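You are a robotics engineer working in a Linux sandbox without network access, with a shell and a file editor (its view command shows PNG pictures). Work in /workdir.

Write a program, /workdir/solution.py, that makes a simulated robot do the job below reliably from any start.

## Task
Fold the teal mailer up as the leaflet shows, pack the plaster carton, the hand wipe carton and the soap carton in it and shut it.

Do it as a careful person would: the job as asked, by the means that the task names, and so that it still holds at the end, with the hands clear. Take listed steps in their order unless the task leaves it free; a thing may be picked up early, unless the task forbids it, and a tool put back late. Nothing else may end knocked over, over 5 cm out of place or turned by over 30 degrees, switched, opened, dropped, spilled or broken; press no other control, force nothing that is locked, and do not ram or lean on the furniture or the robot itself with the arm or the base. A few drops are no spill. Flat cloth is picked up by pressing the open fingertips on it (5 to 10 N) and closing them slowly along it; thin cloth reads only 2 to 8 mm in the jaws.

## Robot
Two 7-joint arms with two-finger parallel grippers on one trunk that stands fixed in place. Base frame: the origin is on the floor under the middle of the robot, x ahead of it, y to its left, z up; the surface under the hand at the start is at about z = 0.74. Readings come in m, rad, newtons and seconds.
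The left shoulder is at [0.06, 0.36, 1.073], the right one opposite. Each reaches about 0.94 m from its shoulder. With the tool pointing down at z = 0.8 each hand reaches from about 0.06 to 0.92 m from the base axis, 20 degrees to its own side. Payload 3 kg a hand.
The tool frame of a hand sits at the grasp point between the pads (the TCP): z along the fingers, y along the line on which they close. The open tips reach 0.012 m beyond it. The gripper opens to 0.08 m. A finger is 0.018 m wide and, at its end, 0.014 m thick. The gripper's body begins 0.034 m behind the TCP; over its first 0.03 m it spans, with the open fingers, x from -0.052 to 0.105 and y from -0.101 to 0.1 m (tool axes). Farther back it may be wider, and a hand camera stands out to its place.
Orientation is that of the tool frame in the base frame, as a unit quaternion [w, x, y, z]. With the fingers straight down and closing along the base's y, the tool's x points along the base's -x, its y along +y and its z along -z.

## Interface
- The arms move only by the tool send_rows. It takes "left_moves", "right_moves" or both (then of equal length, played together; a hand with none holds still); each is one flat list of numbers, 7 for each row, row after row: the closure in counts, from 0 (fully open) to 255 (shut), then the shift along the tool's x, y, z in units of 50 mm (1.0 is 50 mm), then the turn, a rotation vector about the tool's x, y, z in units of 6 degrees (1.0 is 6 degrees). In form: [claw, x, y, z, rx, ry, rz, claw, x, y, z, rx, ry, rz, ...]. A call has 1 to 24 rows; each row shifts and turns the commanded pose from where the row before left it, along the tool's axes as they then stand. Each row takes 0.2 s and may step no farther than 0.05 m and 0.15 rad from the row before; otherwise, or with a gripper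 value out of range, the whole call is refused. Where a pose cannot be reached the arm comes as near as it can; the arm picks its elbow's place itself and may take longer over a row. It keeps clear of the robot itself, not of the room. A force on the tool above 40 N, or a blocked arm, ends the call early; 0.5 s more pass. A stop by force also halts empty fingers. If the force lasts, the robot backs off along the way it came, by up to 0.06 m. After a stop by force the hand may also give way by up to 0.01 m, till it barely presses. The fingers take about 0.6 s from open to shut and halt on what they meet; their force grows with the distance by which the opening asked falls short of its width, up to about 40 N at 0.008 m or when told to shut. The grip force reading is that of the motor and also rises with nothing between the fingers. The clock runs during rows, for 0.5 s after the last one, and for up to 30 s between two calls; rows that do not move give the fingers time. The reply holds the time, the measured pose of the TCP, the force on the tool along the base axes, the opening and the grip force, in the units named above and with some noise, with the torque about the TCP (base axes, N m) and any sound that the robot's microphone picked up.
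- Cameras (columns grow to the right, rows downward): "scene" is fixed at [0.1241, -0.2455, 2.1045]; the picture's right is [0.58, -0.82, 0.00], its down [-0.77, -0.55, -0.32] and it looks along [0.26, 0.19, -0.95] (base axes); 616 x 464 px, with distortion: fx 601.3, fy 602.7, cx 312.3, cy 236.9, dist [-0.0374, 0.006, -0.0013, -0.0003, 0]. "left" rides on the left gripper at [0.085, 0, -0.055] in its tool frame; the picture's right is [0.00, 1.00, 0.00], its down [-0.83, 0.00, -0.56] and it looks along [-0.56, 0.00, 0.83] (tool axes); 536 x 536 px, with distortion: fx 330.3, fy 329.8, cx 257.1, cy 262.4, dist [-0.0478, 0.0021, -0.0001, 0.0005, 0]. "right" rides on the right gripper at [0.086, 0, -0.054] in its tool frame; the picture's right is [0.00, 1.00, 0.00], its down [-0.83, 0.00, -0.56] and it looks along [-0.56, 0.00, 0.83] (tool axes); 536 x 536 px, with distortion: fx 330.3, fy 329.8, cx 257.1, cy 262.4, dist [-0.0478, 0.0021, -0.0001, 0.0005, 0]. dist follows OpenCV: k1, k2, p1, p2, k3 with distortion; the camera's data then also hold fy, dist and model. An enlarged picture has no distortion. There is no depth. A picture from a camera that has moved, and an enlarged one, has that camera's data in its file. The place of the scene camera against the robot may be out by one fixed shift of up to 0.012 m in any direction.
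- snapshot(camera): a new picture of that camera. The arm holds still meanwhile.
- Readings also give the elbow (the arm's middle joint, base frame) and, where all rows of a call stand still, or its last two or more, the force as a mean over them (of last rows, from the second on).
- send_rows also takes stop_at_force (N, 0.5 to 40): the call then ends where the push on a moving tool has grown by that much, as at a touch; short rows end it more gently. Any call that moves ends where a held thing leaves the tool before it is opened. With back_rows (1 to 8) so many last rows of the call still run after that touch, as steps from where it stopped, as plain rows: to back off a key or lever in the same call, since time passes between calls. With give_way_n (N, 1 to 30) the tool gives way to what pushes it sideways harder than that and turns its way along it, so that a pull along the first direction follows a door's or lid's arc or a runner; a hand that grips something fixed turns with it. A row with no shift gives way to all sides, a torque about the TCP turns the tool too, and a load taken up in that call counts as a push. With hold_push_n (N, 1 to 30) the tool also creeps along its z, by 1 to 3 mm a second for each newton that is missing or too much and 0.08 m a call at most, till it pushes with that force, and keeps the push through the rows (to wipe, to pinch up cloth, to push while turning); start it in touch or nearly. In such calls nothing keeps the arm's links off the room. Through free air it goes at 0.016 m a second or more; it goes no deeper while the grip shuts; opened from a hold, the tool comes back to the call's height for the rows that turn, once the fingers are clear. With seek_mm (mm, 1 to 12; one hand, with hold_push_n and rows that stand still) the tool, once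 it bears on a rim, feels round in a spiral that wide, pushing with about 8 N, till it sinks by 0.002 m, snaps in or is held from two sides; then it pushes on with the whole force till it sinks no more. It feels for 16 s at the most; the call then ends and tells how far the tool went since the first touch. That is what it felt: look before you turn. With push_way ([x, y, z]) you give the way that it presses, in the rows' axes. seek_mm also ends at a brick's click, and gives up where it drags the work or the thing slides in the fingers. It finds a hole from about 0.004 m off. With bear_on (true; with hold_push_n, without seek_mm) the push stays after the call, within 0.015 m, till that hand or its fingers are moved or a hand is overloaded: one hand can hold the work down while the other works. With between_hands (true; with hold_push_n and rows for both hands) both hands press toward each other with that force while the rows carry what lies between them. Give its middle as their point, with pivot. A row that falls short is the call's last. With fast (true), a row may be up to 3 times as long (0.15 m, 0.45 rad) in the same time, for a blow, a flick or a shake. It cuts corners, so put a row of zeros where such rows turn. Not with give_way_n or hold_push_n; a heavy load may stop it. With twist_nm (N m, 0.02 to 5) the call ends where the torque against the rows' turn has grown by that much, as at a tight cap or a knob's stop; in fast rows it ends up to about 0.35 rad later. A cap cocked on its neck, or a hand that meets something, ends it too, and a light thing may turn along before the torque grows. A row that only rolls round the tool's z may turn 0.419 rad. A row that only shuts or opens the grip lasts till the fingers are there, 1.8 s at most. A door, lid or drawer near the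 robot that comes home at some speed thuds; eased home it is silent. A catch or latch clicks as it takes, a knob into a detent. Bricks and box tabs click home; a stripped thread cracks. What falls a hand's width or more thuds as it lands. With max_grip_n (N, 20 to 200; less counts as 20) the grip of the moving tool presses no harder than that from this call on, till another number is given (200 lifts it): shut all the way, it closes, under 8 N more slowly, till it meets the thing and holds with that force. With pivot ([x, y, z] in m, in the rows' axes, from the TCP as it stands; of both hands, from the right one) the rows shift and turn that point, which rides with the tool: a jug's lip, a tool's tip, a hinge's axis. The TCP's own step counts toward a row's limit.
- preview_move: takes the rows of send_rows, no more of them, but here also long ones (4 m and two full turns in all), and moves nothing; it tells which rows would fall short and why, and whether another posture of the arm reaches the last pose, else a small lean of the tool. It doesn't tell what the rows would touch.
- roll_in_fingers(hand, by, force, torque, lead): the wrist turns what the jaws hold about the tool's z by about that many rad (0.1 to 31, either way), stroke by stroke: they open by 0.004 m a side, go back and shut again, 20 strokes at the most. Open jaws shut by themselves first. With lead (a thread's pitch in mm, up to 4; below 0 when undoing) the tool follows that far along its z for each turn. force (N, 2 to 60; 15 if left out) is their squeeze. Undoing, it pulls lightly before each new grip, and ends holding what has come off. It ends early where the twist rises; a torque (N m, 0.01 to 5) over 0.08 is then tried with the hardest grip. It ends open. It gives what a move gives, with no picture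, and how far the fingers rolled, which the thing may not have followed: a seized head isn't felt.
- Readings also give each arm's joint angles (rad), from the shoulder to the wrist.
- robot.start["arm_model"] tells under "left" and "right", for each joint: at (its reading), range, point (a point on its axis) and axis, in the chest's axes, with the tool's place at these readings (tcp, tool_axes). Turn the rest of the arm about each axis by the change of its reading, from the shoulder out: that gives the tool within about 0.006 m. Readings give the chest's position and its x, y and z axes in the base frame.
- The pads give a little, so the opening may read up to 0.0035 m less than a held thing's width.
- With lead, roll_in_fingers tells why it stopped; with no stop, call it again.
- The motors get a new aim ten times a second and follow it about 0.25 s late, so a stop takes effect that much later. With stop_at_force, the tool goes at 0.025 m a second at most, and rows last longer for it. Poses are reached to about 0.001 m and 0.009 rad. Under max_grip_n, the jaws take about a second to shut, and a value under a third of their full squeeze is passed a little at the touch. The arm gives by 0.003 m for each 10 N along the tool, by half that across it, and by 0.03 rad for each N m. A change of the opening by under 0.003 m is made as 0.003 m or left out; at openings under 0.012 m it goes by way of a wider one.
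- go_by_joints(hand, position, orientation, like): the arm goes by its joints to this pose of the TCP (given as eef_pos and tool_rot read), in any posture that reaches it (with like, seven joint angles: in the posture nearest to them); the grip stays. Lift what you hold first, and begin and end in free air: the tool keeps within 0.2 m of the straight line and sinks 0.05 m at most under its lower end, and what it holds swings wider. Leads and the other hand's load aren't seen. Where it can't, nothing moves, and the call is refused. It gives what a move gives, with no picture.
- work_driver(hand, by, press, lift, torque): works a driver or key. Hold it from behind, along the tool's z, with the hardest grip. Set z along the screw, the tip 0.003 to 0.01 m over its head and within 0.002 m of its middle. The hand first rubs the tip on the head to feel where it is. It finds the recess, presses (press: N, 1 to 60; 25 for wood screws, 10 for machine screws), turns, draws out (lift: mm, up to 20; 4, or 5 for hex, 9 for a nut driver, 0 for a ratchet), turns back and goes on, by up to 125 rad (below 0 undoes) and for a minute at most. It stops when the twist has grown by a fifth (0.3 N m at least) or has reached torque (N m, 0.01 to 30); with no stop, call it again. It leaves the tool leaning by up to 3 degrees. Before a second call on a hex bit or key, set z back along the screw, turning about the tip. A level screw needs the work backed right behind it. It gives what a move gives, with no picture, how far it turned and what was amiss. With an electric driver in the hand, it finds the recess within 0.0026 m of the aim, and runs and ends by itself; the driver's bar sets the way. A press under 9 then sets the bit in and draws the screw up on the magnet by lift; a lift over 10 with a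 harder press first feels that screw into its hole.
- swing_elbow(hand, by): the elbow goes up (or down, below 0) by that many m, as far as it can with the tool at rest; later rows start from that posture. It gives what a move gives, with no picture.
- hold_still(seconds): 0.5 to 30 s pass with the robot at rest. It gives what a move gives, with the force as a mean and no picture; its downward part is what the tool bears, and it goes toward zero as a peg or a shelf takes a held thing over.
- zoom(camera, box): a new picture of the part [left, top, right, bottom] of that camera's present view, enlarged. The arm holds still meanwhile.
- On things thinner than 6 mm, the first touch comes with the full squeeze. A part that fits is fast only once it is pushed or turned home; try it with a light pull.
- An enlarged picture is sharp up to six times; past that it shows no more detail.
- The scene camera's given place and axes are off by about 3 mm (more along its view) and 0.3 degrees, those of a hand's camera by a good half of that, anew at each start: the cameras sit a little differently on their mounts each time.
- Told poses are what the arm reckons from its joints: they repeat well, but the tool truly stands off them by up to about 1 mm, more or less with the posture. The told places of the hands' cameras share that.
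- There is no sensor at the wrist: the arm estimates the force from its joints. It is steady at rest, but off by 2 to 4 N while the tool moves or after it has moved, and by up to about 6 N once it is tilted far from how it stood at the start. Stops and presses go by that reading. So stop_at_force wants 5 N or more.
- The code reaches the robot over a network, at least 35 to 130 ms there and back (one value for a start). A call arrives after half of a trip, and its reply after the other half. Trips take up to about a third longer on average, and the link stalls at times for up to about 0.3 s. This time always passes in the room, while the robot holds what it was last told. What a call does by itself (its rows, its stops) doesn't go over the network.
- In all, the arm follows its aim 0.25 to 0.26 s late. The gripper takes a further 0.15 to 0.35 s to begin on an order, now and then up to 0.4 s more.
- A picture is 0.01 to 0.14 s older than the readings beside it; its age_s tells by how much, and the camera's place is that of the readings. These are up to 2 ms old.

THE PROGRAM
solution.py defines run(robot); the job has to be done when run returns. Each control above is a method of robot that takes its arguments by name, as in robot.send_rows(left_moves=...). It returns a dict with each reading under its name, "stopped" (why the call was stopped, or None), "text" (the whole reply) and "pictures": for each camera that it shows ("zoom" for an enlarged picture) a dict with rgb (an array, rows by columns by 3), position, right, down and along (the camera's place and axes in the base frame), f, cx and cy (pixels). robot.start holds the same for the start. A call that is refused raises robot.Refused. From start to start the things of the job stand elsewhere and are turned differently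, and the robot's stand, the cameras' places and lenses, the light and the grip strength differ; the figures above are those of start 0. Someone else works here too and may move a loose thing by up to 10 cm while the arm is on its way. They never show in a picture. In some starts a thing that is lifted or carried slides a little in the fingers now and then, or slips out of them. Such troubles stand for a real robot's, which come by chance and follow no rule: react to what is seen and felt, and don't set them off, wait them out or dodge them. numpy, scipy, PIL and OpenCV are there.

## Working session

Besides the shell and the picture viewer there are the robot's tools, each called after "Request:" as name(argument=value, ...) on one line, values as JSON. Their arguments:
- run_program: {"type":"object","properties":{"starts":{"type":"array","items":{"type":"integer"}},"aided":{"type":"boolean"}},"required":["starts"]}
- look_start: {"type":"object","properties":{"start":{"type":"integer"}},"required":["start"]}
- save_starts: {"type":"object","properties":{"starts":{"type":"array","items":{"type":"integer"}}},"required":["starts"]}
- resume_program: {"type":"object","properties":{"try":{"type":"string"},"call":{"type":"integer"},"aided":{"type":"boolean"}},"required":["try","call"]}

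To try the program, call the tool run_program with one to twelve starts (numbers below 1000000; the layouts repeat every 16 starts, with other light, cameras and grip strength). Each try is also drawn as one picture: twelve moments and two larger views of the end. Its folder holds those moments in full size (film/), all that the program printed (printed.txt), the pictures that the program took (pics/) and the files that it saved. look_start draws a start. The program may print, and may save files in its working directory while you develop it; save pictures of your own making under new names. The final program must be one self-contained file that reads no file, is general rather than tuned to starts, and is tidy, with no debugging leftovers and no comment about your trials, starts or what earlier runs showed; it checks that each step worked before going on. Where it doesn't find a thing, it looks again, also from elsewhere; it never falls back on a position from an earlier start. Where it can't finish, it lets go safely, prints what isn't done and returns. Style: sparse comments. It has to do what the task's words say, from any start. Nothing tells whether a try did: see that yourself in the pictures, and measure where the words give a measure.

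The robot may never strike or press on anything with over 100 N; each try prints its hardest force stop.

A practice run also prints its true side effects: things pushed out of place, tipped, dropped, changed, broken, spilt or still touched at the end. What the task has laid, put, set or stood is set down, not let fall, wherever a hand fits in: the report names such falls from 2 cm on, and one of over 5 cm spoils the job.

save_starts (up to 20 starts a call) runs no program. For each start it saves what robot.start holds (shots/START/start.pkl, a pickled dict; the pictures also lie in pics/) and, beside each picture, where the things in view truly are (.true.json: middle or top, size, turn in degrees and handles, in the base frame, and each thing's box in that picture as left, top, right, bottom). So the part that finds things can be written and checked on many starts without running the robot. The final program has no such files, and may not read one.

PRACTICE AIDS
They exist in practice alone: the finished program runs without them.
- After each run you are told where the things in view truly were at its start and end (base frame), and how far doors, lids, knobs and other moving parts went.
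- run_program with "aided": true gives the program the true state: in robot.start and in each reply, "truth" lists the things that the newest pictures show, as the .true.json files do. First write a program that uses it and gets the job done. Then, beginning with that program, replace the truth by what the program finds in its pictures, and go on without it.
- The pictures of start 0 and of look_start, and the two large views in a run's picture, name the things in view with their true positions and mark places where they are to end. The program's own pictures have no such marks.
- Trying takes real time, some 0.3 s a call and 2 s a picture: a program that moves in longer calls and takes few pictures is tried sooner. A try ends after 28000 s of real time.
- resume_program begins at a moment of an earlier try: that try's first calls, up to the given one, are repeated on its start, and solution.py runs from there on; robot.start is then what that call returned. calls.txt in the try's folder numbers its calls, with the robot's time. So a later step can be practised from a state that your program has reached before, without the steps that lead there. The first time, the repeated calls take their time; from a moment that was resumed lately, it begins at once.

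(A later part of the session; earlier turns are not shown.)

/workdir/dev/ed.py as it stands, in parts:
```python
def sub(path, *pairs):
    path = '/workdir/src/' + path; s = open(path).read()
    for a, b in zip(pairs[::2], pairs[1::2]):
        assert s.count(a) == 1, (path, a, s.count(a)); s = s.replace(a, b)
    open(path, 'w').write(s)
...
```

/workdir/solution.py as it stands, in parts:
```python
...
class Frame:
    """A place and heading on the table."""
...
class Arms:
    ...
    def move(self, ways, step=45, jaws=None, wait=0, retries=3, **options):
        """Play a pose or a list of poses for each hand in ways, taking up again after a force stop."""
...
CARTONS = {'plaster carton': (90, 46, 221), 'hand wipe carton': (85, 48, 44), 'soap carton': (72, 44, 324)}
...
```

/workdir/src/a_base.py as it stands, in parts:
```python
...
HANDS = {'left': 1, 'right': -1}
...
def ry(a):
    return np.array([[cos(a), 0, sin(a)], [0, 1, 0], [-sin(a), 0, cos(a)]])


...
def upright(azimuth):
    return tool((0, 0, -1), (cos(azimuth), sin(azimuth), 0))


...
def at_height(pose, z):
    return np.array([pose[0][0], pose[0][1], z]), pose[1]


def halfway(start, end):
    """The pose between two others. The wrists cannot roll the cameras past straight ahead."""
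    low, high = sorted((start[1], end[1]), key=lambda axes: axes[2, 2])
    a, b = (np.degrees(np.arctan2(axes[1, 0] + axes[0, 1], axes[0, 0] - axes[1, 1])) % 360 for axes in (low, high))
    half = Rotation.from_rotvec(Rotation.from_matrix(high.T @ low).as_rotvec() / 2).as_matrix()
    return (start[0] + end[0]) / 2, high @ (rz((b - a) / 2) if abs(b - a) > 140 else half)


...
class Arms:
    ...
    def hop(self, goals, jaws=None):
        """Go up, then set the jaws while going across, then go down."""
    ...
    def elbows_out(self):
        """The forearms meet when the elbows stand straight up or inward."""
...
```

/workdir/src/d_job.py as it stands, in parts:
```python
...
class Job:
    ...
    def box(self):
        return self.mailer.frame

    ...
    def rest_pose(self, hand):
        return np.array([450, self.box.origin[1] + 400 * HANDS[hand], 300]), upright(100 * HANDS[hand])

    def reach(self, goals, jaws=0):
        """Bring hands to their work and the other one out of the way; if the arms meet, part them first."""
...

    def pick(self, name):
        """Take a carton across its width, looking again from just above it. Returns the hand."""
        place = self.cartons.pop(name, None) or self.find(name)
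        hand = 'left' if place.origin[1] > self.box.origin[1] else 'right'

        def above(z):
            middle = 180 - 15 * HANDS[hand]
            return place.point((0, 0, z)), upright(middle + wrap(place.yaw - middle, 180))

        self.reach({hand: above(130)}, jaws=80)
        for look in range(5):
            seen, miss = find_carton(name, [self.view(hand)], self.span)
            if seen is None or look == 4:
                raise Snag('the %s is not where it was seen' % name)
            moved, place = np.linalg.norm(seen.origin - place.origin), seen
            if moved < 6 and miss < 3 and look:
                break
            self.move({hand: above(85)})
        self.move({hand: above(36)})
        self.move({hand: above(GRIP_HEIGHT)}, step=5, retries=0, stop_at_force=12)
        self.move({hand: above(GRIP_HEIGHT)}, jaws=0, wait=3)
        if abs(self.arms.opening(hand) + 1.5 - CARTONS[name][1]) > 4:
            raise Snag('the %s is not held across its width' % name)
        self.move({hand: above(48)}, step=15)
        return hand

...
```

```bash
cd /workdir; cat src/c_poses.py src/e_run.py src/z_dev.py src/x_exp.py src/r_state.py | cut -c1-400; cat dev/st.sh dev/res.py; cat dev/arm.py
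```

```text
# Fingers are held a little askew wherever they press, so that they touch with one corner.
PLUMB = upright(-90)
HOLDING = rz(8) @ ry(5) @ rx(-31) @ upright(90)
BACKING = rz(4) @ ry(2) @ rx(-28) @ upright(90)
LEADING_CORNER = TIP * [-1, 1, 1]


def corner(frame, point, axes, toward=(0, 0, -1)):
    """The pose that puts at point the corner of the shut fingertips that reaches farthest along toward."""
    signs = np.append(np.sign(np.array(toward) @ axes[:, :2] + 1e-9), 1)
    return frame.pose(point - axes @ (signs * TIP), axes)


def pusher(crease, y, z, lean=0):
    """Shut fingers outside a flap, their leading corner at y, z. The flap lies along -y of crease."""
    axes = rz(-4) @ ry(-2) @ rx(lean - 2) @ PLUMB
    return crease.pose((0, y, z) - axes @ LEADING_CORNER, axes)


def on_face(crease, angle, radius, lean):
    return pusher(crease, -radius * cos(angle) - 1.5 * sin(angle), 1.5 + radius * sin(angle) - 1.5 * cos(angle), lean)


def behind_flap(crease, length, angle, lap=12):
    """Leaning fingers that carry a flap's edge while it is low and push on its face once it is steep."""
    lean = np.interp(angle, [70, 120], [28, 32])
    if angle >= 90 - lean:
        return on_face(crease, angle, length - lap, lean)
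    y = -length * cos(angle) - 1.5 * sin(angle) + lap * sin(lean)
    z = 1.5 + length * sin(angle) - 1.5 * cos(angle) - lap * cos(lean)
    return pusher(crease, y, max(z, 1.5 + 18 * sin(lean)), lean)


def on_tuck(box, hinge, slope, x, out=36, lean=0):
    """Jaws across the tuck flap, which starts at hinge (y, z) and rises at slope."""
    axes = rx(slope - 90) @ ry(lean) @ upright(180)
    return box.pose((x, hinge[0] + out * cos(slope), hinge[1] + out * sin(slope)), axes)


def on_front(box, side, angle, lift=0, out=40, aside=1):
    """Jaws across the front wall, set and leaning away from the side that is worked on."""
    axes = rx(90 - angle) @ ry(-side * 20 * aside) @ upright(90 + 90 * side)
    return box.pose((-side * (10 + 40 * aside), -59 - out * cos(angle), 1.5 + out * sin(angle) + lift), axes)


def behind_ear(box, side, wall, wall_angle, angle):
    """Shut fingers on the outer face of an ear; wall is -1 for the front and 1 for the back, under the wing."""
    early = np.interp(angle, [30, 110], [1, 0]) * (wall > 0)
    axes = rx(22 + 8 * early) @ ry(side * (20 + 8 * early)) @ PLUMB if wall > 0 else ry(side * 18) @ PLUMB
    wall_angle += 6 * np.clip(angle / 30, 0, 1) * (wall_angle < 82)
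    up = np.array([0, wall * cos(wall_angle), sin(wall_angle)])
    inward, outward = np.array([0, -wall * sin(wall_angle), cos(wall_angle)]), np.array([side, 0, 0])
    along, normal = outward * cos(angle) + inward * sin(angle), inward * cos(angle) - outward * sin(angle)
    x, y, z = normal @ axes
    standoff = 1.5 + 9 * abs(x) + 15 * abs(y) + max(0, -19 * z)
    tip = np.array([side * 97.3, wall * 59, 1.5]) + 34 * up + (36 + 6 * early) * along - standoff * normal
    return box.pose(tip - TIP[2] * axes[:, 2], axes)


def astride_side(box, side, inside, z, jaws, lean=0):
    """Jaws across a side wall, the leading edge of the inner fingertip that far inside its crease."""
    offset = ry(side * lean) @ [-side * (jaws / 2 + TIP[1]), 0, -TIP[2]]
    return box.pose((side * (100.7 - inside), 0, z) - offset, ry(side * lean) @ PLUMB)


def behind_side(box, side, outer, roll, jaws):
    """The inner finger on the outside of a side flap that stands at outer and is curled by roll."""
    slope = outer + roll
    reach, lap = (62, 15) if slope < 90 else (48, 0)
    inside = min(3, roll / 3) - 61 * cos(outer) - reach * cos(slope)
    z = 61 * sin(outer) + reach * sin(slope) - lap
    return astride_side(box, side, inside, z, jaws, np.interp(slope, [90, 135], [20, 0]))


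def round_curl(box, side, outer):
    """Leaning jaws round a side flap that is curled already, the outer finger on its outer wall."""
    return astride_side(box, side, 38 - 44 * cos(outer), 24.5 + 44 * sin(outer), 32, 30)


def at_wing(box, side, outside, ahead, jaws=46, slope=90):
    """Level jaws pointing in from the side; the front finger's tip is outside the wing's crease and ahead of the lid."""
    up, forward = np.array([0, cos(slope), sin(slope)]), np.array([0, -sin(slope), cos(slope)])
    place = np.array([side * (89.5 + outside + TIP[2]), 61.6, 59.4]) + 66 * up + (ahead - jaws / 2) * forward
    return box.pose(place, tool((-side, 0, 0), up))


def behind_lid(box, slope, tuck, gap=0):
    """Shut fingers on the foot of the tuck flap: pushing there bears the box down, so that it does not slide."""
    y, z = tuck_spot(slope, tuck, 15, gap + 9 * abs(sin(slope + tuck - 152)))
    return box.pose((0, y, z) - TIP[2] * BACKING[:, 2], BACKING)


def tuck_spot(slope, tuck, radius, gap=0):
    """The y and z of a point off the outside of the tuck flap, with the lid at slope."""
    way, gap = slope + tuck, gap + 1.5
    return np.array([60 + 114.6 * cos(slope) + radius * cos(way) + gap * sin(way),
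                     59.5 + 114.6 * sin(slope) + radius * sin(way) - gap * cos(way)])


def steering_spot(slope, tuck, radius, gap=0):
    """Where the inner corner of the front fingertip is when that fingertip touches the tuck flap."""
    return tuck_spot(slope, tuck, radius, gap + max(0, 14 * sin(208 - slope - tuck)))


def over_lid(box, spot, jaws, finger=-1, lean=28):
    """Open jaws leaning to the front, the inner corner of the front (-1) or the rear (1) fingertip at spot."""
    along, across = np.array([0, sin(lean), -cos(lean)]), np.array([0, cos(lean), sin(lean)])
    return box.pose((0, *spot) - finger * jaws / 2 * across - TIP[2] * along, rz(3) @ tool(along, (-1, 0, 0)))


def in_nook(blank, pair, side, gap, z, turn=45):
    """Shut fingers, set slantwise, in one of two opposite nooks of the flat blank between an ear and a side flap."""
    x, y = np.array([153, 56.5]) + TIP[:2].sum() * cos(45) + gap
    lean = ry(-2.5 * side) @ rx(-1.5 * side * pair)
    return blank.pose((side * x, -side * pair * y, z), lean @ upright(turn))


def plan_drags(blank, goal):
    """Lists of places to drag the blank along, each with the pair of nooks that keeps the arms apart."""
    drags, hub = [], goal.sub(0, 55).origin
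    while len(drags) < 4:
        want = wrap(goal.yaw - blank.yaw)
        lines = {pair: (blank.yaw - 23 * pair) % 180 for pair in SIDES}
        turns = {pair: np.clip(want, 19 - line, 161 - line) for pair, line in lines.items() if 16 < line < 164}
        pair = min(turns, key=lambda pair: abs(want - turns[pair]))
        turn, start = turns[pair], blank.sub(0, 55)
        stops = [start] + [Frame(500, hub[1], blank.yaw + turn * part) for part in (0, 1) if abs(want) > 15]
        stops += [goal.sub(0, 55)] * int(abs(want - turn) < 1)
        places = [a.toward(b, part).sub(0, -55) for a, b in zip(stops, stops[1:]) for part in np.linspace(
            0, 1, 2 + int(np.linalg.norm(b.origin - a.origin) / 20 + abs(wrap(b.yaw - a.yaw)) / 6))[1:]]
        drags.append((pair, [blank] + places))
        if abs(want - turn) < 1:
            break
        blank = places[-1]
    return drags


def clearance(points, name, carton):
    """How far a carton lies from the nearest of some points."""
    beyond = np.abs(carton.local(points)[:, :2]) - np.array(CARTONS[name][:2]) / 2
    return np.linalg.norm(np.maximum(beyond, 0), axis=1).min()
def work(job):
    stages = [('finding the mailer and the cartons', job.get_bearings), ('folding the mailer up', job.fold_up),
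              ('packing the cartons', job.fill), ('shutting the mailer', job.shut)]
    setbacks, unsure = 0, False
    while stages and setbacks < 3:
        try:
            if unsure:
                job.look()
            stages[0][1]()
            stages, unsure = stages[1:], False
        except (Snag, GiveUp) as trouble:
            print('trouble:', trouble)
            job.arms.let_go()
            setbacks, unsure = setbacks + 1, len(stages) < 4
    print('not done: ' + ', '.join(name for name, _ in stages) if stages else 'done')


def run(robot):
    work(Job(robot))
import pickle, time
np.set_printoptions(precision=1, suppress=True, linewidth=220)
TN = {'front wall': 'front', 'back wall': 'back', 'lid': 'lid', 'tuck flap': 'tuck'}
for _s, _n in ((1, 'right'), (-1, 'left')):
    for _a, _b in (('front ear', 'front ear'), ('back ear', 'back ear'), ('lid wing', 'wing'), ('outer wall', 'outer'), ('wall top', 'top'), ('inner wall', 'inner')): TN[_n + ' ' + _a] = (_b, _s)
CURL = {}
def short(n): return n[0].upper() if isinstance(n, str) else 'lr'[n[1] > 0] + ''.join(w[0] for w in n[0].split())
def true_state(truth, old):
    T = {t['name'].replace('teal mailer ', ''): t for t in truth}
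    if 'teal mailer' not in T: return None
    PIV = {'left outer wall': (-100.7, 0), 'right outer wall': (100.7, 0), 'front wall': (0, -59), 'back wall': (0, 59)}
    FL = {'left wall top': (-158.7, 0), 'right wall top': (158.7, 0), 'left inner wall': (-165.6, 0), 'right inner wall': (165.6, 0), 'lid': (0, 117), 'tuck flap': (0, 231.6)}
    A = [(0, 0)]; B = [T['teal mailer']['centre'][:2]]
    for n, v in {**PIV, **FL}.items():
        if n in T and (n in PIV or T[n]['pivot'][2] < 0.7425): A.append(v); B.append(T[n]['pivot'][:2])
    A = np.array(A); B = 1000 * np.array(B); a = A - A.mean(0); c = B - B.mean(0)
    y = np.degrees(np.arctan2((a[:, 0] * c[:, 1] - a[:, 1] * c[:, 0]).sum(), (a * c).sum())) if len(A) > 2 else T['teal mailer']['yaw']
    m = Mailer(Frame(*(B.mean(0) - rz(y)[:2, :2] @ A.mean(0)), y), {**old.fold, **{TN[n]: t['now'] for n, t in T.items() if n in TN and 'top' not in n and 'inner' not in n}})
    for s, n in ((1, 'right'), (-1, 'left')):
        for k in ('wall top', 'inner wall'): CURL[n, k] = T[n + ' ' + k]['now'] if n + ' ' + k in T else CURL.get((n, k), old.fold['inner', s] / 2)
        m.fold['inner', s] = CURL[n, 'wall top'] + CURL[n, 'inner wall']
    m.tilt = T['teal mailer']['tilt']; m.seen = [TN[n] for n in T if n in TN and 'top' not in n]; return m
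class Spy:
    """Logs pictures, truth and moves."""
    def __init__(s, robot): s.r = robot; s.start = robot.start; s.shots = []; s.log = open('moves.txt', 'w'); s.job = None; s.n = 0; s.old = {}; s.clock = 0
    def __getattr__(s, k):
        if k == 'Refused': return s.r.Refused
        def f(**kw):
            r = getattr(s.r, k)(**kw); s.n += 1; s.clock = r.get('clock', s.clock)
            if k == 'snapshot':
                p = dict(r['pictures'][kw['camera']]); s.shots.append(dict(n=s.n, cam=kw['camera'], pic=p, truth=r.get('truth') or [])); return r
            import sys; fr = sys._getframe(1)
            while fr.f_code.co_name in ('call', 'send', 'move', 'hop', 'dwell', 'pinch', 'press', 'reach'): fr = fr.f_back
            o = '%d t%.0f %s:%d' % (s.n, s.clock, fr.f_code.co_name, fr.f_lineno); B = s.job.box
            for h in HANDS:
                if h + '_moves' in kw or k != 'send_rows' or r[h + '_eef_pos'][2] < 0.9:
                    p = 1000 * np.array(r[h + '_eef_pos']) - TABLE
                    o += ' %s%s e%.1f F%s o%.0f' % (h[0], B.local(p).round().astype(int), np.linalg.norm(p - (sys._getframe(2).f_locals['ways'][h][-1] if h + '_moves' in kw else s.job.arms.told[h])[0]), (np.array(r[h + '_contact_force']) @ B.axes).round().astype(int), 1000 * r[h + '_opening'])
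            m = true_state(r.get('truth') or [], s.job.mailer)
            if m:
                new = {n: m.fold[n] for n in m.seen if abs(m.fold[n] - s.old.get(n, 0)) >= 1.5}; s.old.update(new)
                o += ' ' + ' '.join('%s=%.0f' % (short(n), v) for n, v in new.items()) + ' M%s %.0f t%d' % (B.local(m.frame.origin)[:2].round().astype(int), wrap(m.frame.yaw - B.yaw), m.tilt)
            for ln in r['text'].split('\n'):
                if ln.strip() and not ln.startswith(('clock', 'left_', 'right_', 'chest', 'left joints', 'right joints', 'stopped', 'stops so far')): o += ' | ' + ln[:140]
            if r['stopped']: o += ' STOP ' + r['stopped'][:90]
            print(o, file=s.log, flush=True); return r
        return f
USE_TRUTH = False
def run(robot):
    spy = Spy(robot); job = spy.job = Job(spy); looks = []; last = {}; out = open('looks.txt', 'w'); G = globals(); real = G.get('locate')
    def loc(mailer, views):
        shots = spy.shots[-len(views):]; t = true_state(sum((s['truth'] for s in shots), []), mailer); t0 = time.time()
        m = real(mailer, views) if real else None
        looks.append(dict(shots=[s['n'] for s in shots], prior=(*mailer.frame.origin[:2], mailer.frame.yaw, dict(mailer.fold)), mounts=job.mounts, span=job.span, cartons={n: (*f.origin[:2], f.yaw) for n, f in job.cartons.items()}, found=m and (*m.frame.origin[:2], m.frame.yaw, dict(m.fold)), true=t and (*t.frame.origin[:2], t.frame.yaw, t.fold, t.seen, t.tilt)))
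        b = t if USE_TRUTH else m or mailer
        o = 'look@%d t%.0f (%.0f %.0f %.1f) ' % (spy.n, spy.clock, *b.frame.origin[:2], b.frame.yaw) + ' '.join('%s=%.0f' % (short(n), b.fold[n]) for n in b.fold if abs(b.fold[n] - last.get(n, 0)) > 3); last.update(b.fold)
        if m: o += ' q%.2f %.0fs' % (agreement(m, views), time.time() - t0)
        if m and t: o += ' ERR %s %.1f ' % (t.frame.local(m.frame.origin)[:2], wrap(m.frame.yaw - t.frame.yaw)) + ' '.join('%s%+.0f' % (short(n), m.fold[n] - t.fold[n]) for n in t.seen if abs(m.fold[n] - t.fold[n]) > 5)
        print(o + ('' if m or not real else ' LOST'), file=out, flush=True)
        return Mailer(t.frame, t.fold) if USE_TRUTH else m
    G['locate'] = loc
    try:
        if robot.start['clock'] > 1:
            st = RESUME; spy.n = st['n']; job.mounts, job.span = {h: np.array(v) for h, v in st['mounts'].items()}, st['span']; job.cartons = {n: Frame(*v) for n, v in st['cartons'].items()}; job.mailer = Mailer(Frame(*st['prior'][:3]), st['prior'][3]); G.get('EXP') or job.look()
            job.get_bearings = lambda: None
            if job.fold['wing', 1] > 40: job.fill = job.get_bearings
        if G.get('EXP'): return EXP(job, spy)
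        work(job)
    except (GiveUp, Snag) as e: print('GAVE UP', repr(e)); job.arms.let_go()
    finally:
        pickle.dump(dict(shots=spy.shots, looks=looks), open('log.pkl', 'wb'))
def EXP(job, spy):
    A = job.arms
    job.hop({h: job.rest_pose(h) for h in HANDS}, 80); A.elbows_out()
    def pv(hand, poses):
        (p, axes), numbers = A.told[hand], []
        for q, goal in poses:
            turn = Rotation.from_matrix(axes.T @ goal).as_rotvec(degrees=True)
            numbers += [0, *(axes.T @ (q - p) / 50), *(turn / 6)]; p, axes = q, goal
        r = spy.r.preview_move(**{hand + '_moves': [float(n) for n in numbers]})
        return r
    first = True
    for x in (335, 300):
        for az, lean in ((128, 0), (128, 15), (128, -15), (308, 0), (308, 15), (308, -15), (180, 0), (180, 15), (90, 0), (270, 0), (225, 0)):
            R = upright(az) @ ry(lean); top = np.array([x, -358, 270.]), R
            r = pv('right', [halfway(A.told['right'], top), top, at_height(top, 130), at_height(top, 85), at_height(top, 20)])
            if first: print({k: v for k, v in r.items() if k != 'pictures'}); first = False
            print(x, az, lean, R[:, 2], r['text'].replace('\n', ' ')[:130])
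RESUME = {'mounts': {'left': [2.423768006523295, 1.5145164931124178, -5.179648626164978, 0.0867768917740304, -0.0739178084213368, -0.18524839273231425], 'right': [1.3882170637897726, -0.364736919931748, -3.20949917617239, 0.07067313946560437, -0.04903216047224837, 0.04392570889722544]}, 'span': [-576.0, 220.0], 'cartons': {'hand wipe carton': [335.86068865265213, -360.08257392745503, 127.664681560
#!/bin/bash
# st.sh RUNPREFIX: stops, shortfalls, remarks and vision errors
cd /workdir/runs
for d in $1*; do echo "== $d: $(tail -1 $d/printed.txt | cut -c1-100) looks $(wc -l < $d/looks.txt)"; grep "STOP\| | " $d/moves.txt | grep -v "| heard: click" | sed 's/the force on the tool passed its limit//; s/(the reading.*//; s/approached as far as the arm can//' | cut -c1-${W:-210}; grep -E "LOST|ERR.* [A-Za-z]+[+-][0-9]" $d/looks.txt | cut -c1-160; done
"""res.py RUN CALL: write src/r_state.py for resuming at the look that ends at CALL."""
import sys, pickle
run, call = sys.argv[1], int(sys.argv[2])
looks = pickle.load(open('/workdir/runs/%s/log.pkl' % run, 'rb'))['looks']
l = [l for l in looks if l['shots'][-1] <= call][-1]
best = l.get('found') or l['true']
st = dict(mounts={h: [float(x) for x in v] for h, v in l['mounts'].items()}, span=[float(s) for s in l['span']], cartons={n: [float(x) for x in v] for n, v in l['cartons'].items()},
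          prior=[float(x) for x in best[:3]] + [{k: float(v) for k, v in best[3].items()}], n=call)
open('/workdir/src/r_state.py', 'w').write('RESUME = ' + repr(st) + '\n'); print(l['shots'], st['prior'][:3])
import pickle, numpy as np
from scipy.spatial.transform import Rotation as Rot
from dry import fk
M = pickle.load(open('/workdir/shots/13/start.pkl', 'rb'))['arm_model']
M['right']['range'][6] = [-2.07694, 3.64774]
SG = {'left': 1, 'right': -1}
def swivel(h, P):
    S, E, W = P[0], P[3], P[4]; n = (W - S) / np.linalg.norm(W - S); up = np.array([0, 0, 1.]) - n * n[2]; up /= np.linalg.norm(up)
    return np.arctan2((E - S) @ np.cross(up, n) * SG[h], (E - S) @ up)
def ik(h, p, R, sw, q=None):
    q = np.array([-0.9, 0.6, 1.5, 2.2, -0.5, 1.0, 0.0]) if q is None else q.copy()
    def err(q):
        x, Q, P, A = fk(M[h], q); return np.r_[p - x, Rot.from_matrix(R @ Q.T).as_rotvec() * 0.3, (np.radians(sw) - swivel(h, P)) * 0.2], x, P, A
    for i in range(60):
        e, x, P, A = err(q)
        if np.linalg.norm(e) < 2e-4: break
        js = [(e[6] - err(q + 1e-4 * np.eye(7)[k])[0][6]) / 1e-4 for k in range(7)]
        J = np.vstack([np.cross(A, x - P).T, A.T * 0.3, js]); d = J.T @ np.linalg.solve(J @ J.T + 2e-4 * np.eye(7), e); q = q + d * min(1, 0.4 / abs(d).max())
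    lo, hi = np.array(M[h]['range']).T; q[6] = (q[6] - (lo[6] + hi[6]) / 2 + np.pi) % (2 * np.pi) - np.pi + (lo[6] + hi[6]) / 2
    return q, np.linalg.norm(e), np.minimum(q - lo, hi - q)
def caps(h, q):
    x, Q, P, A = fk(M[h], q); E, W = P[3], P[4]; f = A[4] * np.sign(A[4] @ (W - E)); n = -SG[h] * A[5]; z = Q[:, 2]
    return {'upper': (P[0], P[2], .065), 'elbow': (E - .06 * A[3], E + .06 * A[3], .06), 'fore': (W - .38 * f, W - .22 * f, .06), 'brk': (W - .18 * f + .065 * n, W + .085 * n, .04), 'w6': (W - .01 * n, W + .085 * n, .048), 'w7': (x - .26 * z, x - .12 * z, .048)}
def segd(a, b, c, d):
    t = np.linspace(0, 1, 12)[:, None]; return np.linalg.norm((a + t * (b - a))[:, None] - (c + t * (d - c))[None], axis=2).min()
def gap(ql, qr):
    return min((round(1000 * (segd(a[0], a[1], b[0], b[1]) - a[2] - b[2])), m, n) for m, a in caps('left', ql).items() for n, b in caps('right', qr).items())
```

```bash
cd /workdir; cat dev/ed.py; cat > src/x_exp.py <<'EOF'
def EXP(job, spy):
    A = job.arms
    job.hop({h: job.rest_pose(h) for h in HANDS}, 80); A.elbows_out()
    def pv(hand, poses):
        (p, axes), numbers = A.told[hand], []
        for q, goal in poses:
            turn = Rotation.from_matrix(axes.T @ goal).as_rotvec(degrees=True)
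            numbers += [0, *(axes.T @ (q - p) / 50), *(turn / 6)]; p, axes = q, goal
        return spy.r.preview_move(**{hand + '_moves': [float(n) for n in numbers]})['text']
    for hand, s in HANDS.items():
        for y in (360, 250):
            for lean, xs in ((0, (390, 380, 370, 360, 350, 340, 330)), (25, (290, 270, 250, 230, 210)), (32, (270, 250, 230, 210, 190))):
                o = ''
                for x in xs:
                    R = upright(180) @ ry(lean); top = np.array([x, s * y, 270.]), R
                    t = pv(hand, [halfway(A.told[hand], top), top, at_height(top, 130), at_height(top, 85), at_height(top, 20)])
                    o += ' %d:%s' % (x, 'ok' if 'every row' in t else t.split('row')[1][:3].strip())
                print(hand, y, lean, o)
EOF
src/mk.sh a_base.py b_vision.py c_poses.py d_job.py e_run.py r_state.py z_dev.py x_exp.py; ls runs | tail -8
```

```text
def sub(path, *pairs):
    path = '/workdir/src/' + path; s = open(path).read()
    for a, b in zip(pairs[::2], pairs[1::2]):
        assert s.count(a) == 1, (path, a, s.count(a)); s = s.replace(a, b)
    open(path, 'w').write(s)
def between(path, a, b, new):
    path = '/workdir/src/' + path; s = open(path).read(); i = s.index(a); j = s.index(b, i) if b else len(s); open(path, 'w').write(s[:i] + new + s[j:])
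079_start5
080_start1
080_start10
080_start4
081_start1
081_start10
081_start4
082_start4
```

Request:
resume_program(try="081_start4", call=251, aided=true)

```text
start 4: the program ran to its end; ended at 512 s after 69 calls; force stops 0; side effects: none; picture: runs/083_start4/film.png
truly, at the start (base frame, m): teal mailer middle [0.492, -0.251, 0.741], turned -71.0 degrees; plaster carton middle [0.437, -0.51, 0.748], turned -141.0 degrees; teal mailer inside top [0.496, -0.25, 0.743], turned -71.0 degrees; hand wipe carton middle [0.335, -0.358, 0.748], turned 128.0 degrees; soap carton middle [0.343, 0.065, 0.748], turned 94.0 degrees; teal mailer left back ear middle [0.534, -0.106, 0.741], turned to 0.0 degrees (shut 90.0, open 0.0); teal mailer left lid wing middle [0.622, -0.09, 0.741], turned to 0.0 degrees (shut 90.0, open 0.0); teal mailer left outer wall middle [0.45, -0.128, 0.741], turned to -0.0 degrees (shut 90.0, open 0.0); teal mailer left wall top middle [0.44, -0.098, 0.741], turned to 0.0 degrees (shut 90.0, open 0.0); teal mailer left inner wall middle [0.429, -0.068, 0.741], turned to 0.0 degrees (shut 90.0, open 0.0); teal mailer back wall middle [0.576, -0.223, 0.741], turned to -0.0 degrees (shut 90.0, open 0.0); teal mailer lid middle [0.657, -0.195, 0.741], turned to -0.0 degrees (shut 90.0, open 0.0); teal mailer left front ear middle [0.37, -0.163, 0.741], turned to -0.0 degrees (shut 90.0, open 0.0); teal mailer tuck flap middle [0.736, -0.168, 0.741], turned to -0.0 degrees (shut 90.0, open 0.0); teal mailer front wall middle [0.409, -0.28, 0.741], turned to 0.0 degrees (shut 90.0, open 0.0); teal mailer right back ear middle [0.614, -0.34, 0.741], turned to 0.0 degrees (shut 90.0, open 0.0)
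truly, at the end (base frame, m): teal mailer middle [0.532, -0.108, 0.741], turned -89.0 degrees; plaster carton middle [0.526, -0.067, 0.751], turned -179.0 degrees; teal mailer inside top [0.536, -0.108, 0.743], turned -89.0 degrees; hand wipe carton middle [0.335, -0.358, 0.748], turned 128.0 degrees; soap carton middle [0.69, 0.187, 0.748], turned -180.0 degrees; folded staff t-shirt middle [0.489, 0.438, 0.769], turned -89.0 degrees; folded staff t-shirt middle [0.496, 0.441, 0.749], turned -91.0 degrees; teal mailer left lid wing middle [0.611, 0.004, 0.854], turned to 0.5 degrees (shut 90.0, open 0.0); teal mailer right lid wing middle [0.615, -0.217, 0.854], turned to 0.5 degrees (shut 90.0, open 0.0); teal mailer left wall top middle [0.531, -0.01, 0.8], turned to 89.9 degrees (shut 90.0, open 0.0); teal mailer right wall top middle [0.534, -0.206, 0.8], turned to 87.6 degrees (shut 90.0, open 0.0); teal mailer right front ear middle [0.501, -0.206, 0.769], turned to 89.5 degrees (shut 90.0, open 0.0); teal mailer left front ear middle [0.498, -0.011, 0.769], turned to 89.5 degrees (shut 90.0, open 0.0); teal mailer left outer wall middle [0.531, -0.007, 0.771], turned to 89.5 degrees (shut 90.0, open 0.0); teal mailer right outer wall middle [0.534, -0.209, 0.771], turned to 89.5 degrees (shut 90.0, open 0.0); teal mailer right inner wall middle [0.534, -0.202, 0.771], turned to 91.7 degrees (shut 90.0, open 0.0)
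truly, parts that move: teal mailer left back ear turns from 90 (shut) to 0 (open) degrees: 0 at the start, 0 to 149.3 on the way, 89.5 at the end; teal mailer left lid wing turns from 90 (shut) to 0 (open) degrees: 0 at the start, 0 to 0.6 on the way, 0.5 at the end; teal mailer left outer wall turns from 90 (shut) to 0 (open) degrees: -0 at the start, -0 to 90.4 on the way, 89.5 at the end; teal mailer left wall top turns from 90 (shut) to 0 (open) degrees: 0 at the start, -0.1 to 99.3 on the way, 89.9 at the end; teal mailer left inner wall turns from 90 (shut) to 0 (open) degrees: 0 at the start, 0 to 105.9 on the way, 89.3 at the end; teal mailer back wall turns from 90 (shut) to 0 (open) degrees: -0 at the start, -0.2 to 132 on the way, 89.2 at the end; teal mailer lid turns from 90 (shut) to 0 (open) degrees: -0 at the start, -45 to 5.7 on the way, -20 at the end; teal mailer left front ear turns from 90 (shut) to 0 (open) degrees: -0 at the start, -27.9 to 147.6 on the way, 89.5 at the end
left 360 0  390:ok 380:ok 370:ok 360:5 350:5 340:5 330:3,
left 360 25  290:ok 270:ok 250:4, 230:3, 210:3,
left 360 32  270:ok 250:ok 230:ok 210:3, 190:2,
left 250 0  390:ok 380:ok 370:ok 360:ok 350:ok 340:ok 330:5
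left 250 25  290:ok 270:ok 250:ok 230:4, 210:3,
left 250 32  270:ok 250:ok 230:ok 210:ok 190:3,
right 360 0  390:ok 380:ok 370:ok 360:5 350:5 340:3, 330:3,
right 360 25  290:ok 270:ok 250:4, 230:3, 210:3,
right 360 32  270:ok 250:ok 230:ok 210:3, 190:2,
right 250 0  390:ok 380:ok 370:ok 360:ok 350:ok 340:ok 330:5
right 250 25  290:ok 270:ok 250:ok 230:4, 210:3,
right 250 32  270:ok 250:ok 230:ok 210:ok 190:3,
```

```bash
cd /workdir; python3 - <<'EOF'
import sys; sys.path.insert(0,'dev')
from ed import *
sub('d_job.py', '''    def pick(self, name):''', '''    def rake(self, hand, name, place):
        """An upright hand cannot come down close to its arm's base, so push a carton there away from it."""
        x, y, _ = place.origin
        aside = y - 360 * HANDS[hand]
        if np.hypot(x - 60, aside) > 318:
            return place
        goal, axes = 60 + np.sqrt(350 ** 2 - aside ** 2), upright(180) @ ry(32)
        behind = np.abs(place.axes[0, :2]) @ CARTONS[name][:2] / 2
        self.reach({hand: (np.array([x - behind - 20, y, 100]), axes)}, jaws=24)
        self.move({hand: at_height(self.arms.told[hand], 23)}, step=15, retries=0)
        self.move({hand: (np.array([goal - behind - 5, y, 23]), axes)}, step=10, retries=0)
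        self.move({hand: (np.array([goal - behind - 15, y, 100]), axes)})
        return Frame(goal, y, place.yaw)

    def pick(self, name):''',
'''        hand = 'left' if place.origin[1] > self.box.origin[1] else 'right'
''', '''        hand = 'left' if place.origin[1] > self.box.origin[1] else 'right'
        place = self.rake(hand, name, place)
''')
EOF
sh dev/b.sh; python3 -m py_compile solution.py && echo ok
```

```text
ok
```

Request:
resume_program(try="081_start4", call=251, aided=true)

```text
start 4: the program ran to its end; ended at 734 s after 118 calls; force stops 0; side effects: none; picture: runs/084_start4/film.png
truly, at the start (base frame, m): teal mailer middle [0.492, -0.251, 0.741], turned -71.0 degrees; plaster carton middle [0.437, -0.51, 0.748], turned -141.0 degrees; teal mailer inside top [0.496, -0.25, 0.743], turned -71.0 degrees; hand wipe carton middle [0.335, -0.358, 0.748], turned 128.0 degrees; soap carton middle [0.343, 0.065, 0.748], turned 94.0 degrees; teal mailer left back ear middle [0.534, -0.106, 0.741], turned to 0.0 degrees (shut 90.0, open 0.0); teal mailer left lid wing middle [0.622, -0.09, 0.741], turned to 0.0 degrees (shut 90.0, open 0.0); teal mailer left outer wall middle [0.45, -0.128, 0.741], turned to -0.0 degrees (shut 90.0, open 0.0); teal mailer left wall top middle [0.44, -0.098, 0.741], turned to 0.0 degrees (shut 90.0, open 0.0); teal mailer left inner wall middle [0.429, -0.068, 0.741], turned to 0.0 degrees (shut 90.0, open 0.0); teal mailer back wall middle [0.576, -0.223, 0.741], turned to -0.0 degrees (shut 90.0, open 0.0); teal mailer lid middle [0.657, -0.195, 0.741], turned to -0.0 degrees (shut 90.0, open 0.0); teal mailer left front ear middle [0.37, -0.163, 0.741], turned to -0.0 degrees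 (shut 90.0, open 0.0); teal mailer tuck flap middle [0.736, -0.168, 0.741], turned to -0.0 degrees (shut 90.0, open 0.0); teal mailer front wall middle [0.409, -0.28, 0.741], turned to 0.0 degrees (shut 90.0, open 0.0); teal mailer right back ear middle [0.614, -0.34, 0.741], turned to 0.0 degrees (shut 90.0, open 0.0)
truly, at the end (base frame, m): teal mailer middle [0.515, -0.027, 0.741], turned -20.0 degrees; teal mailer left wall top middle [0.424, 0.007, 0.8], turned to 89.2 degrees (shut 90.0, open 0.0); teal mailer lid middle [0.515, -0.026, 0.797], turned to 90.8 degrees (shut 90.0, open 0.0); teal mailer front wall middle [0.495, -0.083, 0.77], turned to 89.2 degrees (shut 90.0, open 0.0); teal mailer tuck flap middle [0.496, -0.08, 0.77], turned to 88.7 degrees (shut 90.0, open 0.0); teal mailer back wall middle [0.535, 0.028, 0.771], turned to 91.2 degrees (shut 90.0, open 0.0); teal mailer right wall top middle [0.607, -0.06, 0.8], turned to 86.5 degrees (shut 90.0, open 0.0); teal mailer left back ear middle [0.435, 0.037, 0.769], turned to 89.5 degrees (shut 90.0, open 0.0); teal mailer left lid wing middle [0.432, 0.004, 0.776], turned to 91.5 degrees (shut 90.0, open 0.0); teal mailer left inner wall middle [0.427, 0.005, 0.771], turned to 90.1 degrees (shut 90.0, open 0.0); teal mailer left outer wall middle [0.42, 0.008, 0.771], turned to 89.5 degrees (shut 90.0, open 0.0); teal mailer right lid wing middle [0.599, -0.057, 0.776], turned to 91.7 degrees (shut 90.0, open 0.0); teal mailer right inner wall middle [0.604, -0.059, 0.771], turned to 92.7 degrees (shut 90.0, open 0.0); teal mailer right outer wall middle [0.61, -0.061, 0.771], turned to 89.5 degrees (shut 90.0, open 0.0); folded staff t-shirt middle [0.489, 0.438, 0.769], turned -89.0 degrees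; folded staff t-shirt middle [0.496, 0.441, 0.749], turned -91.0 degrees
truly, parts that move: teal mailer left back ear turns from 90 (shut) to 0 (open) degrees: 0 at the start, 0 to 89.5 on the way, 89.5 at the end; teal mailer left lid wing turns from 90 (shut) to 0 (open) degrees: 0 at the start, 0 to 156 on the way, 91.5 at the end; teal mailer left outer wall turns from 90 (shut) to 0 (open) degrees: -0 at the start, -0 to 89.5 on the way, 89.5 at the end; teal mailer left wall top turns from 90 (shut) to 0 (open) degrees: 0 at the start, 0 to 89.9 on the way, 89.2 at the end; teal mailer left inner wall turns from 90 (shut) to 0 (open) degrees: 0 at the start, 0 to 90.1 on the way, 90.1 at the end; teal mailer back wall turns from 90 (shut) to 0 (open) degrees: -0 at the start, -0 to 91.3 on the way, 91.2 at the end; teal mailer lid turns from 90 (shut) to 0 (open) degrees: -0 at the start, -20 to 90.8 on the way, 90.8 at the end; teal mailer left front ear turns from 90 (shut) to 0 (open) degrees: -0 at the start, -0 to 89.5 on the way, 89.5 at the end
done
```

```bash
cd /workdir; grep -E "rake|pick" runs/084_start4/moves.txt | cut -c1-170 | head -20; cat runs/084_start4/looks.txt
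```

```text
255 t512 rake:890 l[-402  -77  300] e0.9 F[-1 -2 -1] o24 r[ 248 -269  101] e1.5 F[1 0 2] o24 F=90 rbe=90 M[ 0 -2] 0 t0
256 t514 rake:891 r[ 247 -269   24] e1.9 F[3 1 0] o24  M[ 0 -2] 0 t0
257 t516 rake:892 r[ 249 -180   24] e1.9 F[ 4 -1  2] o24 B=89 M[ 0 -2] 0 t0
258 t518 rake:893 r[ 249 -189  101] e1.4 F[1 1 0] o24  M[ 0 -2] 0 t0
259 t519 pick:906 l[-402  -77  300] e0.7 F[ 0 -1  0] o24 r[ 249 -189  271] e1.2 F[ 2  1 -1] o24  M[ 0 -2] 0 t0
260 t522 pick:906 l[-402  -77  300] e1.2 F[ 0 -1 -1] o80 r[ 249 -130  130] e1.8 F[1 1 1] o80  M[ 0 -2] 0 t0
262 t523 pick:914 r[ 261 -138   84] e1.7 F[2 0 0] o80  M[ 0 -2] 0 t0
264 t524 pick:915 r[ 259 -137   37] e1.6 F[2 0 0] o80  M[ 0 -2] 0 t0
265 t526 pick:916 r[ 259 -137   20] e1.1 F[2 1 1] o80  M[ 0 -2] 0 t0
266 t528 pick:917 r[ 259 -137   20] e1.2 F[2 1 1] o46  M[ 0 -2] 0 t0
267 t528 pick:920 r[ 260 -137   48] e1.0 F[1 1 0] o46  M[ 0 -2] 0 t0
278 t548 pick:906 l[-294  159  130] e1.1 F[1 0 0] o80 r[398 -92 300] e1.0 F[ 0  0 -1] o80 lbe=90 lfe=90 M[ 0 -2] -0 t0
280 t550 pick:914 l[-294  160   85] e1.1 F[ 0 -1  2] o80  M[ 0 -2] -0 t0
282 t551 pick:915 l[-293  159   37] e1.2 F[1 0 1] o80  M[ 0 -2] -0 t0
283 t552 pick:916 l[-293  160   20] e0.6 F[ 1 -1  1] o80  M[ 0 -2] -0 t0
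284 t554 pick:917 l[-293  160   20] e0.6 F[ 1 -1  1] o43  M[ 0 -2] -0 t0
285 t555 pick:920 l[-294  160   48] e0.8 F[ 1  0 -2] o43  M[ 0 -2] -0 t0
look@254 t507 (534 -108 -89.0) F=90 B=90 L=-19 T=43 rfe=90 rbe=90 ro=90 ri=180 lfe=90 lbe=90 lo=90 li=180 q0.88 1s ERR [-0.4  1.9] 0.1 
look@277 t544 (534 -108 -89.0)  q0.88 1s ERR [-0.3  2. ] 0.1 
look@295 t569 (533 -110 -89.5)  q0.87 1s ERR [-0.5  2.4] -0.1 
look@314 t613 (537 -110 -89.2) L=-1 rw=94 q0.94 1s ERR [-0.6  1.9] 0.2 
look@334 t659 (539 -111 -89.4) lw=93 q0.94 2s ERR [-0.3  1.6] 0.1 
look@345 t680 (515 -30 -20.9) L=-5 T=45 q0.85 2s ERR [0.3 0.6] 0.1 
look@353 t695 (516 -25 -20.8) L=31 q0.87 1s ERR [ 0.2 -0.1] -0.4 
look@369 t734 (516 -27 -20.1) L=91 T=90 q0.93 1s ERR [0.3 0. ] 0.1 
```

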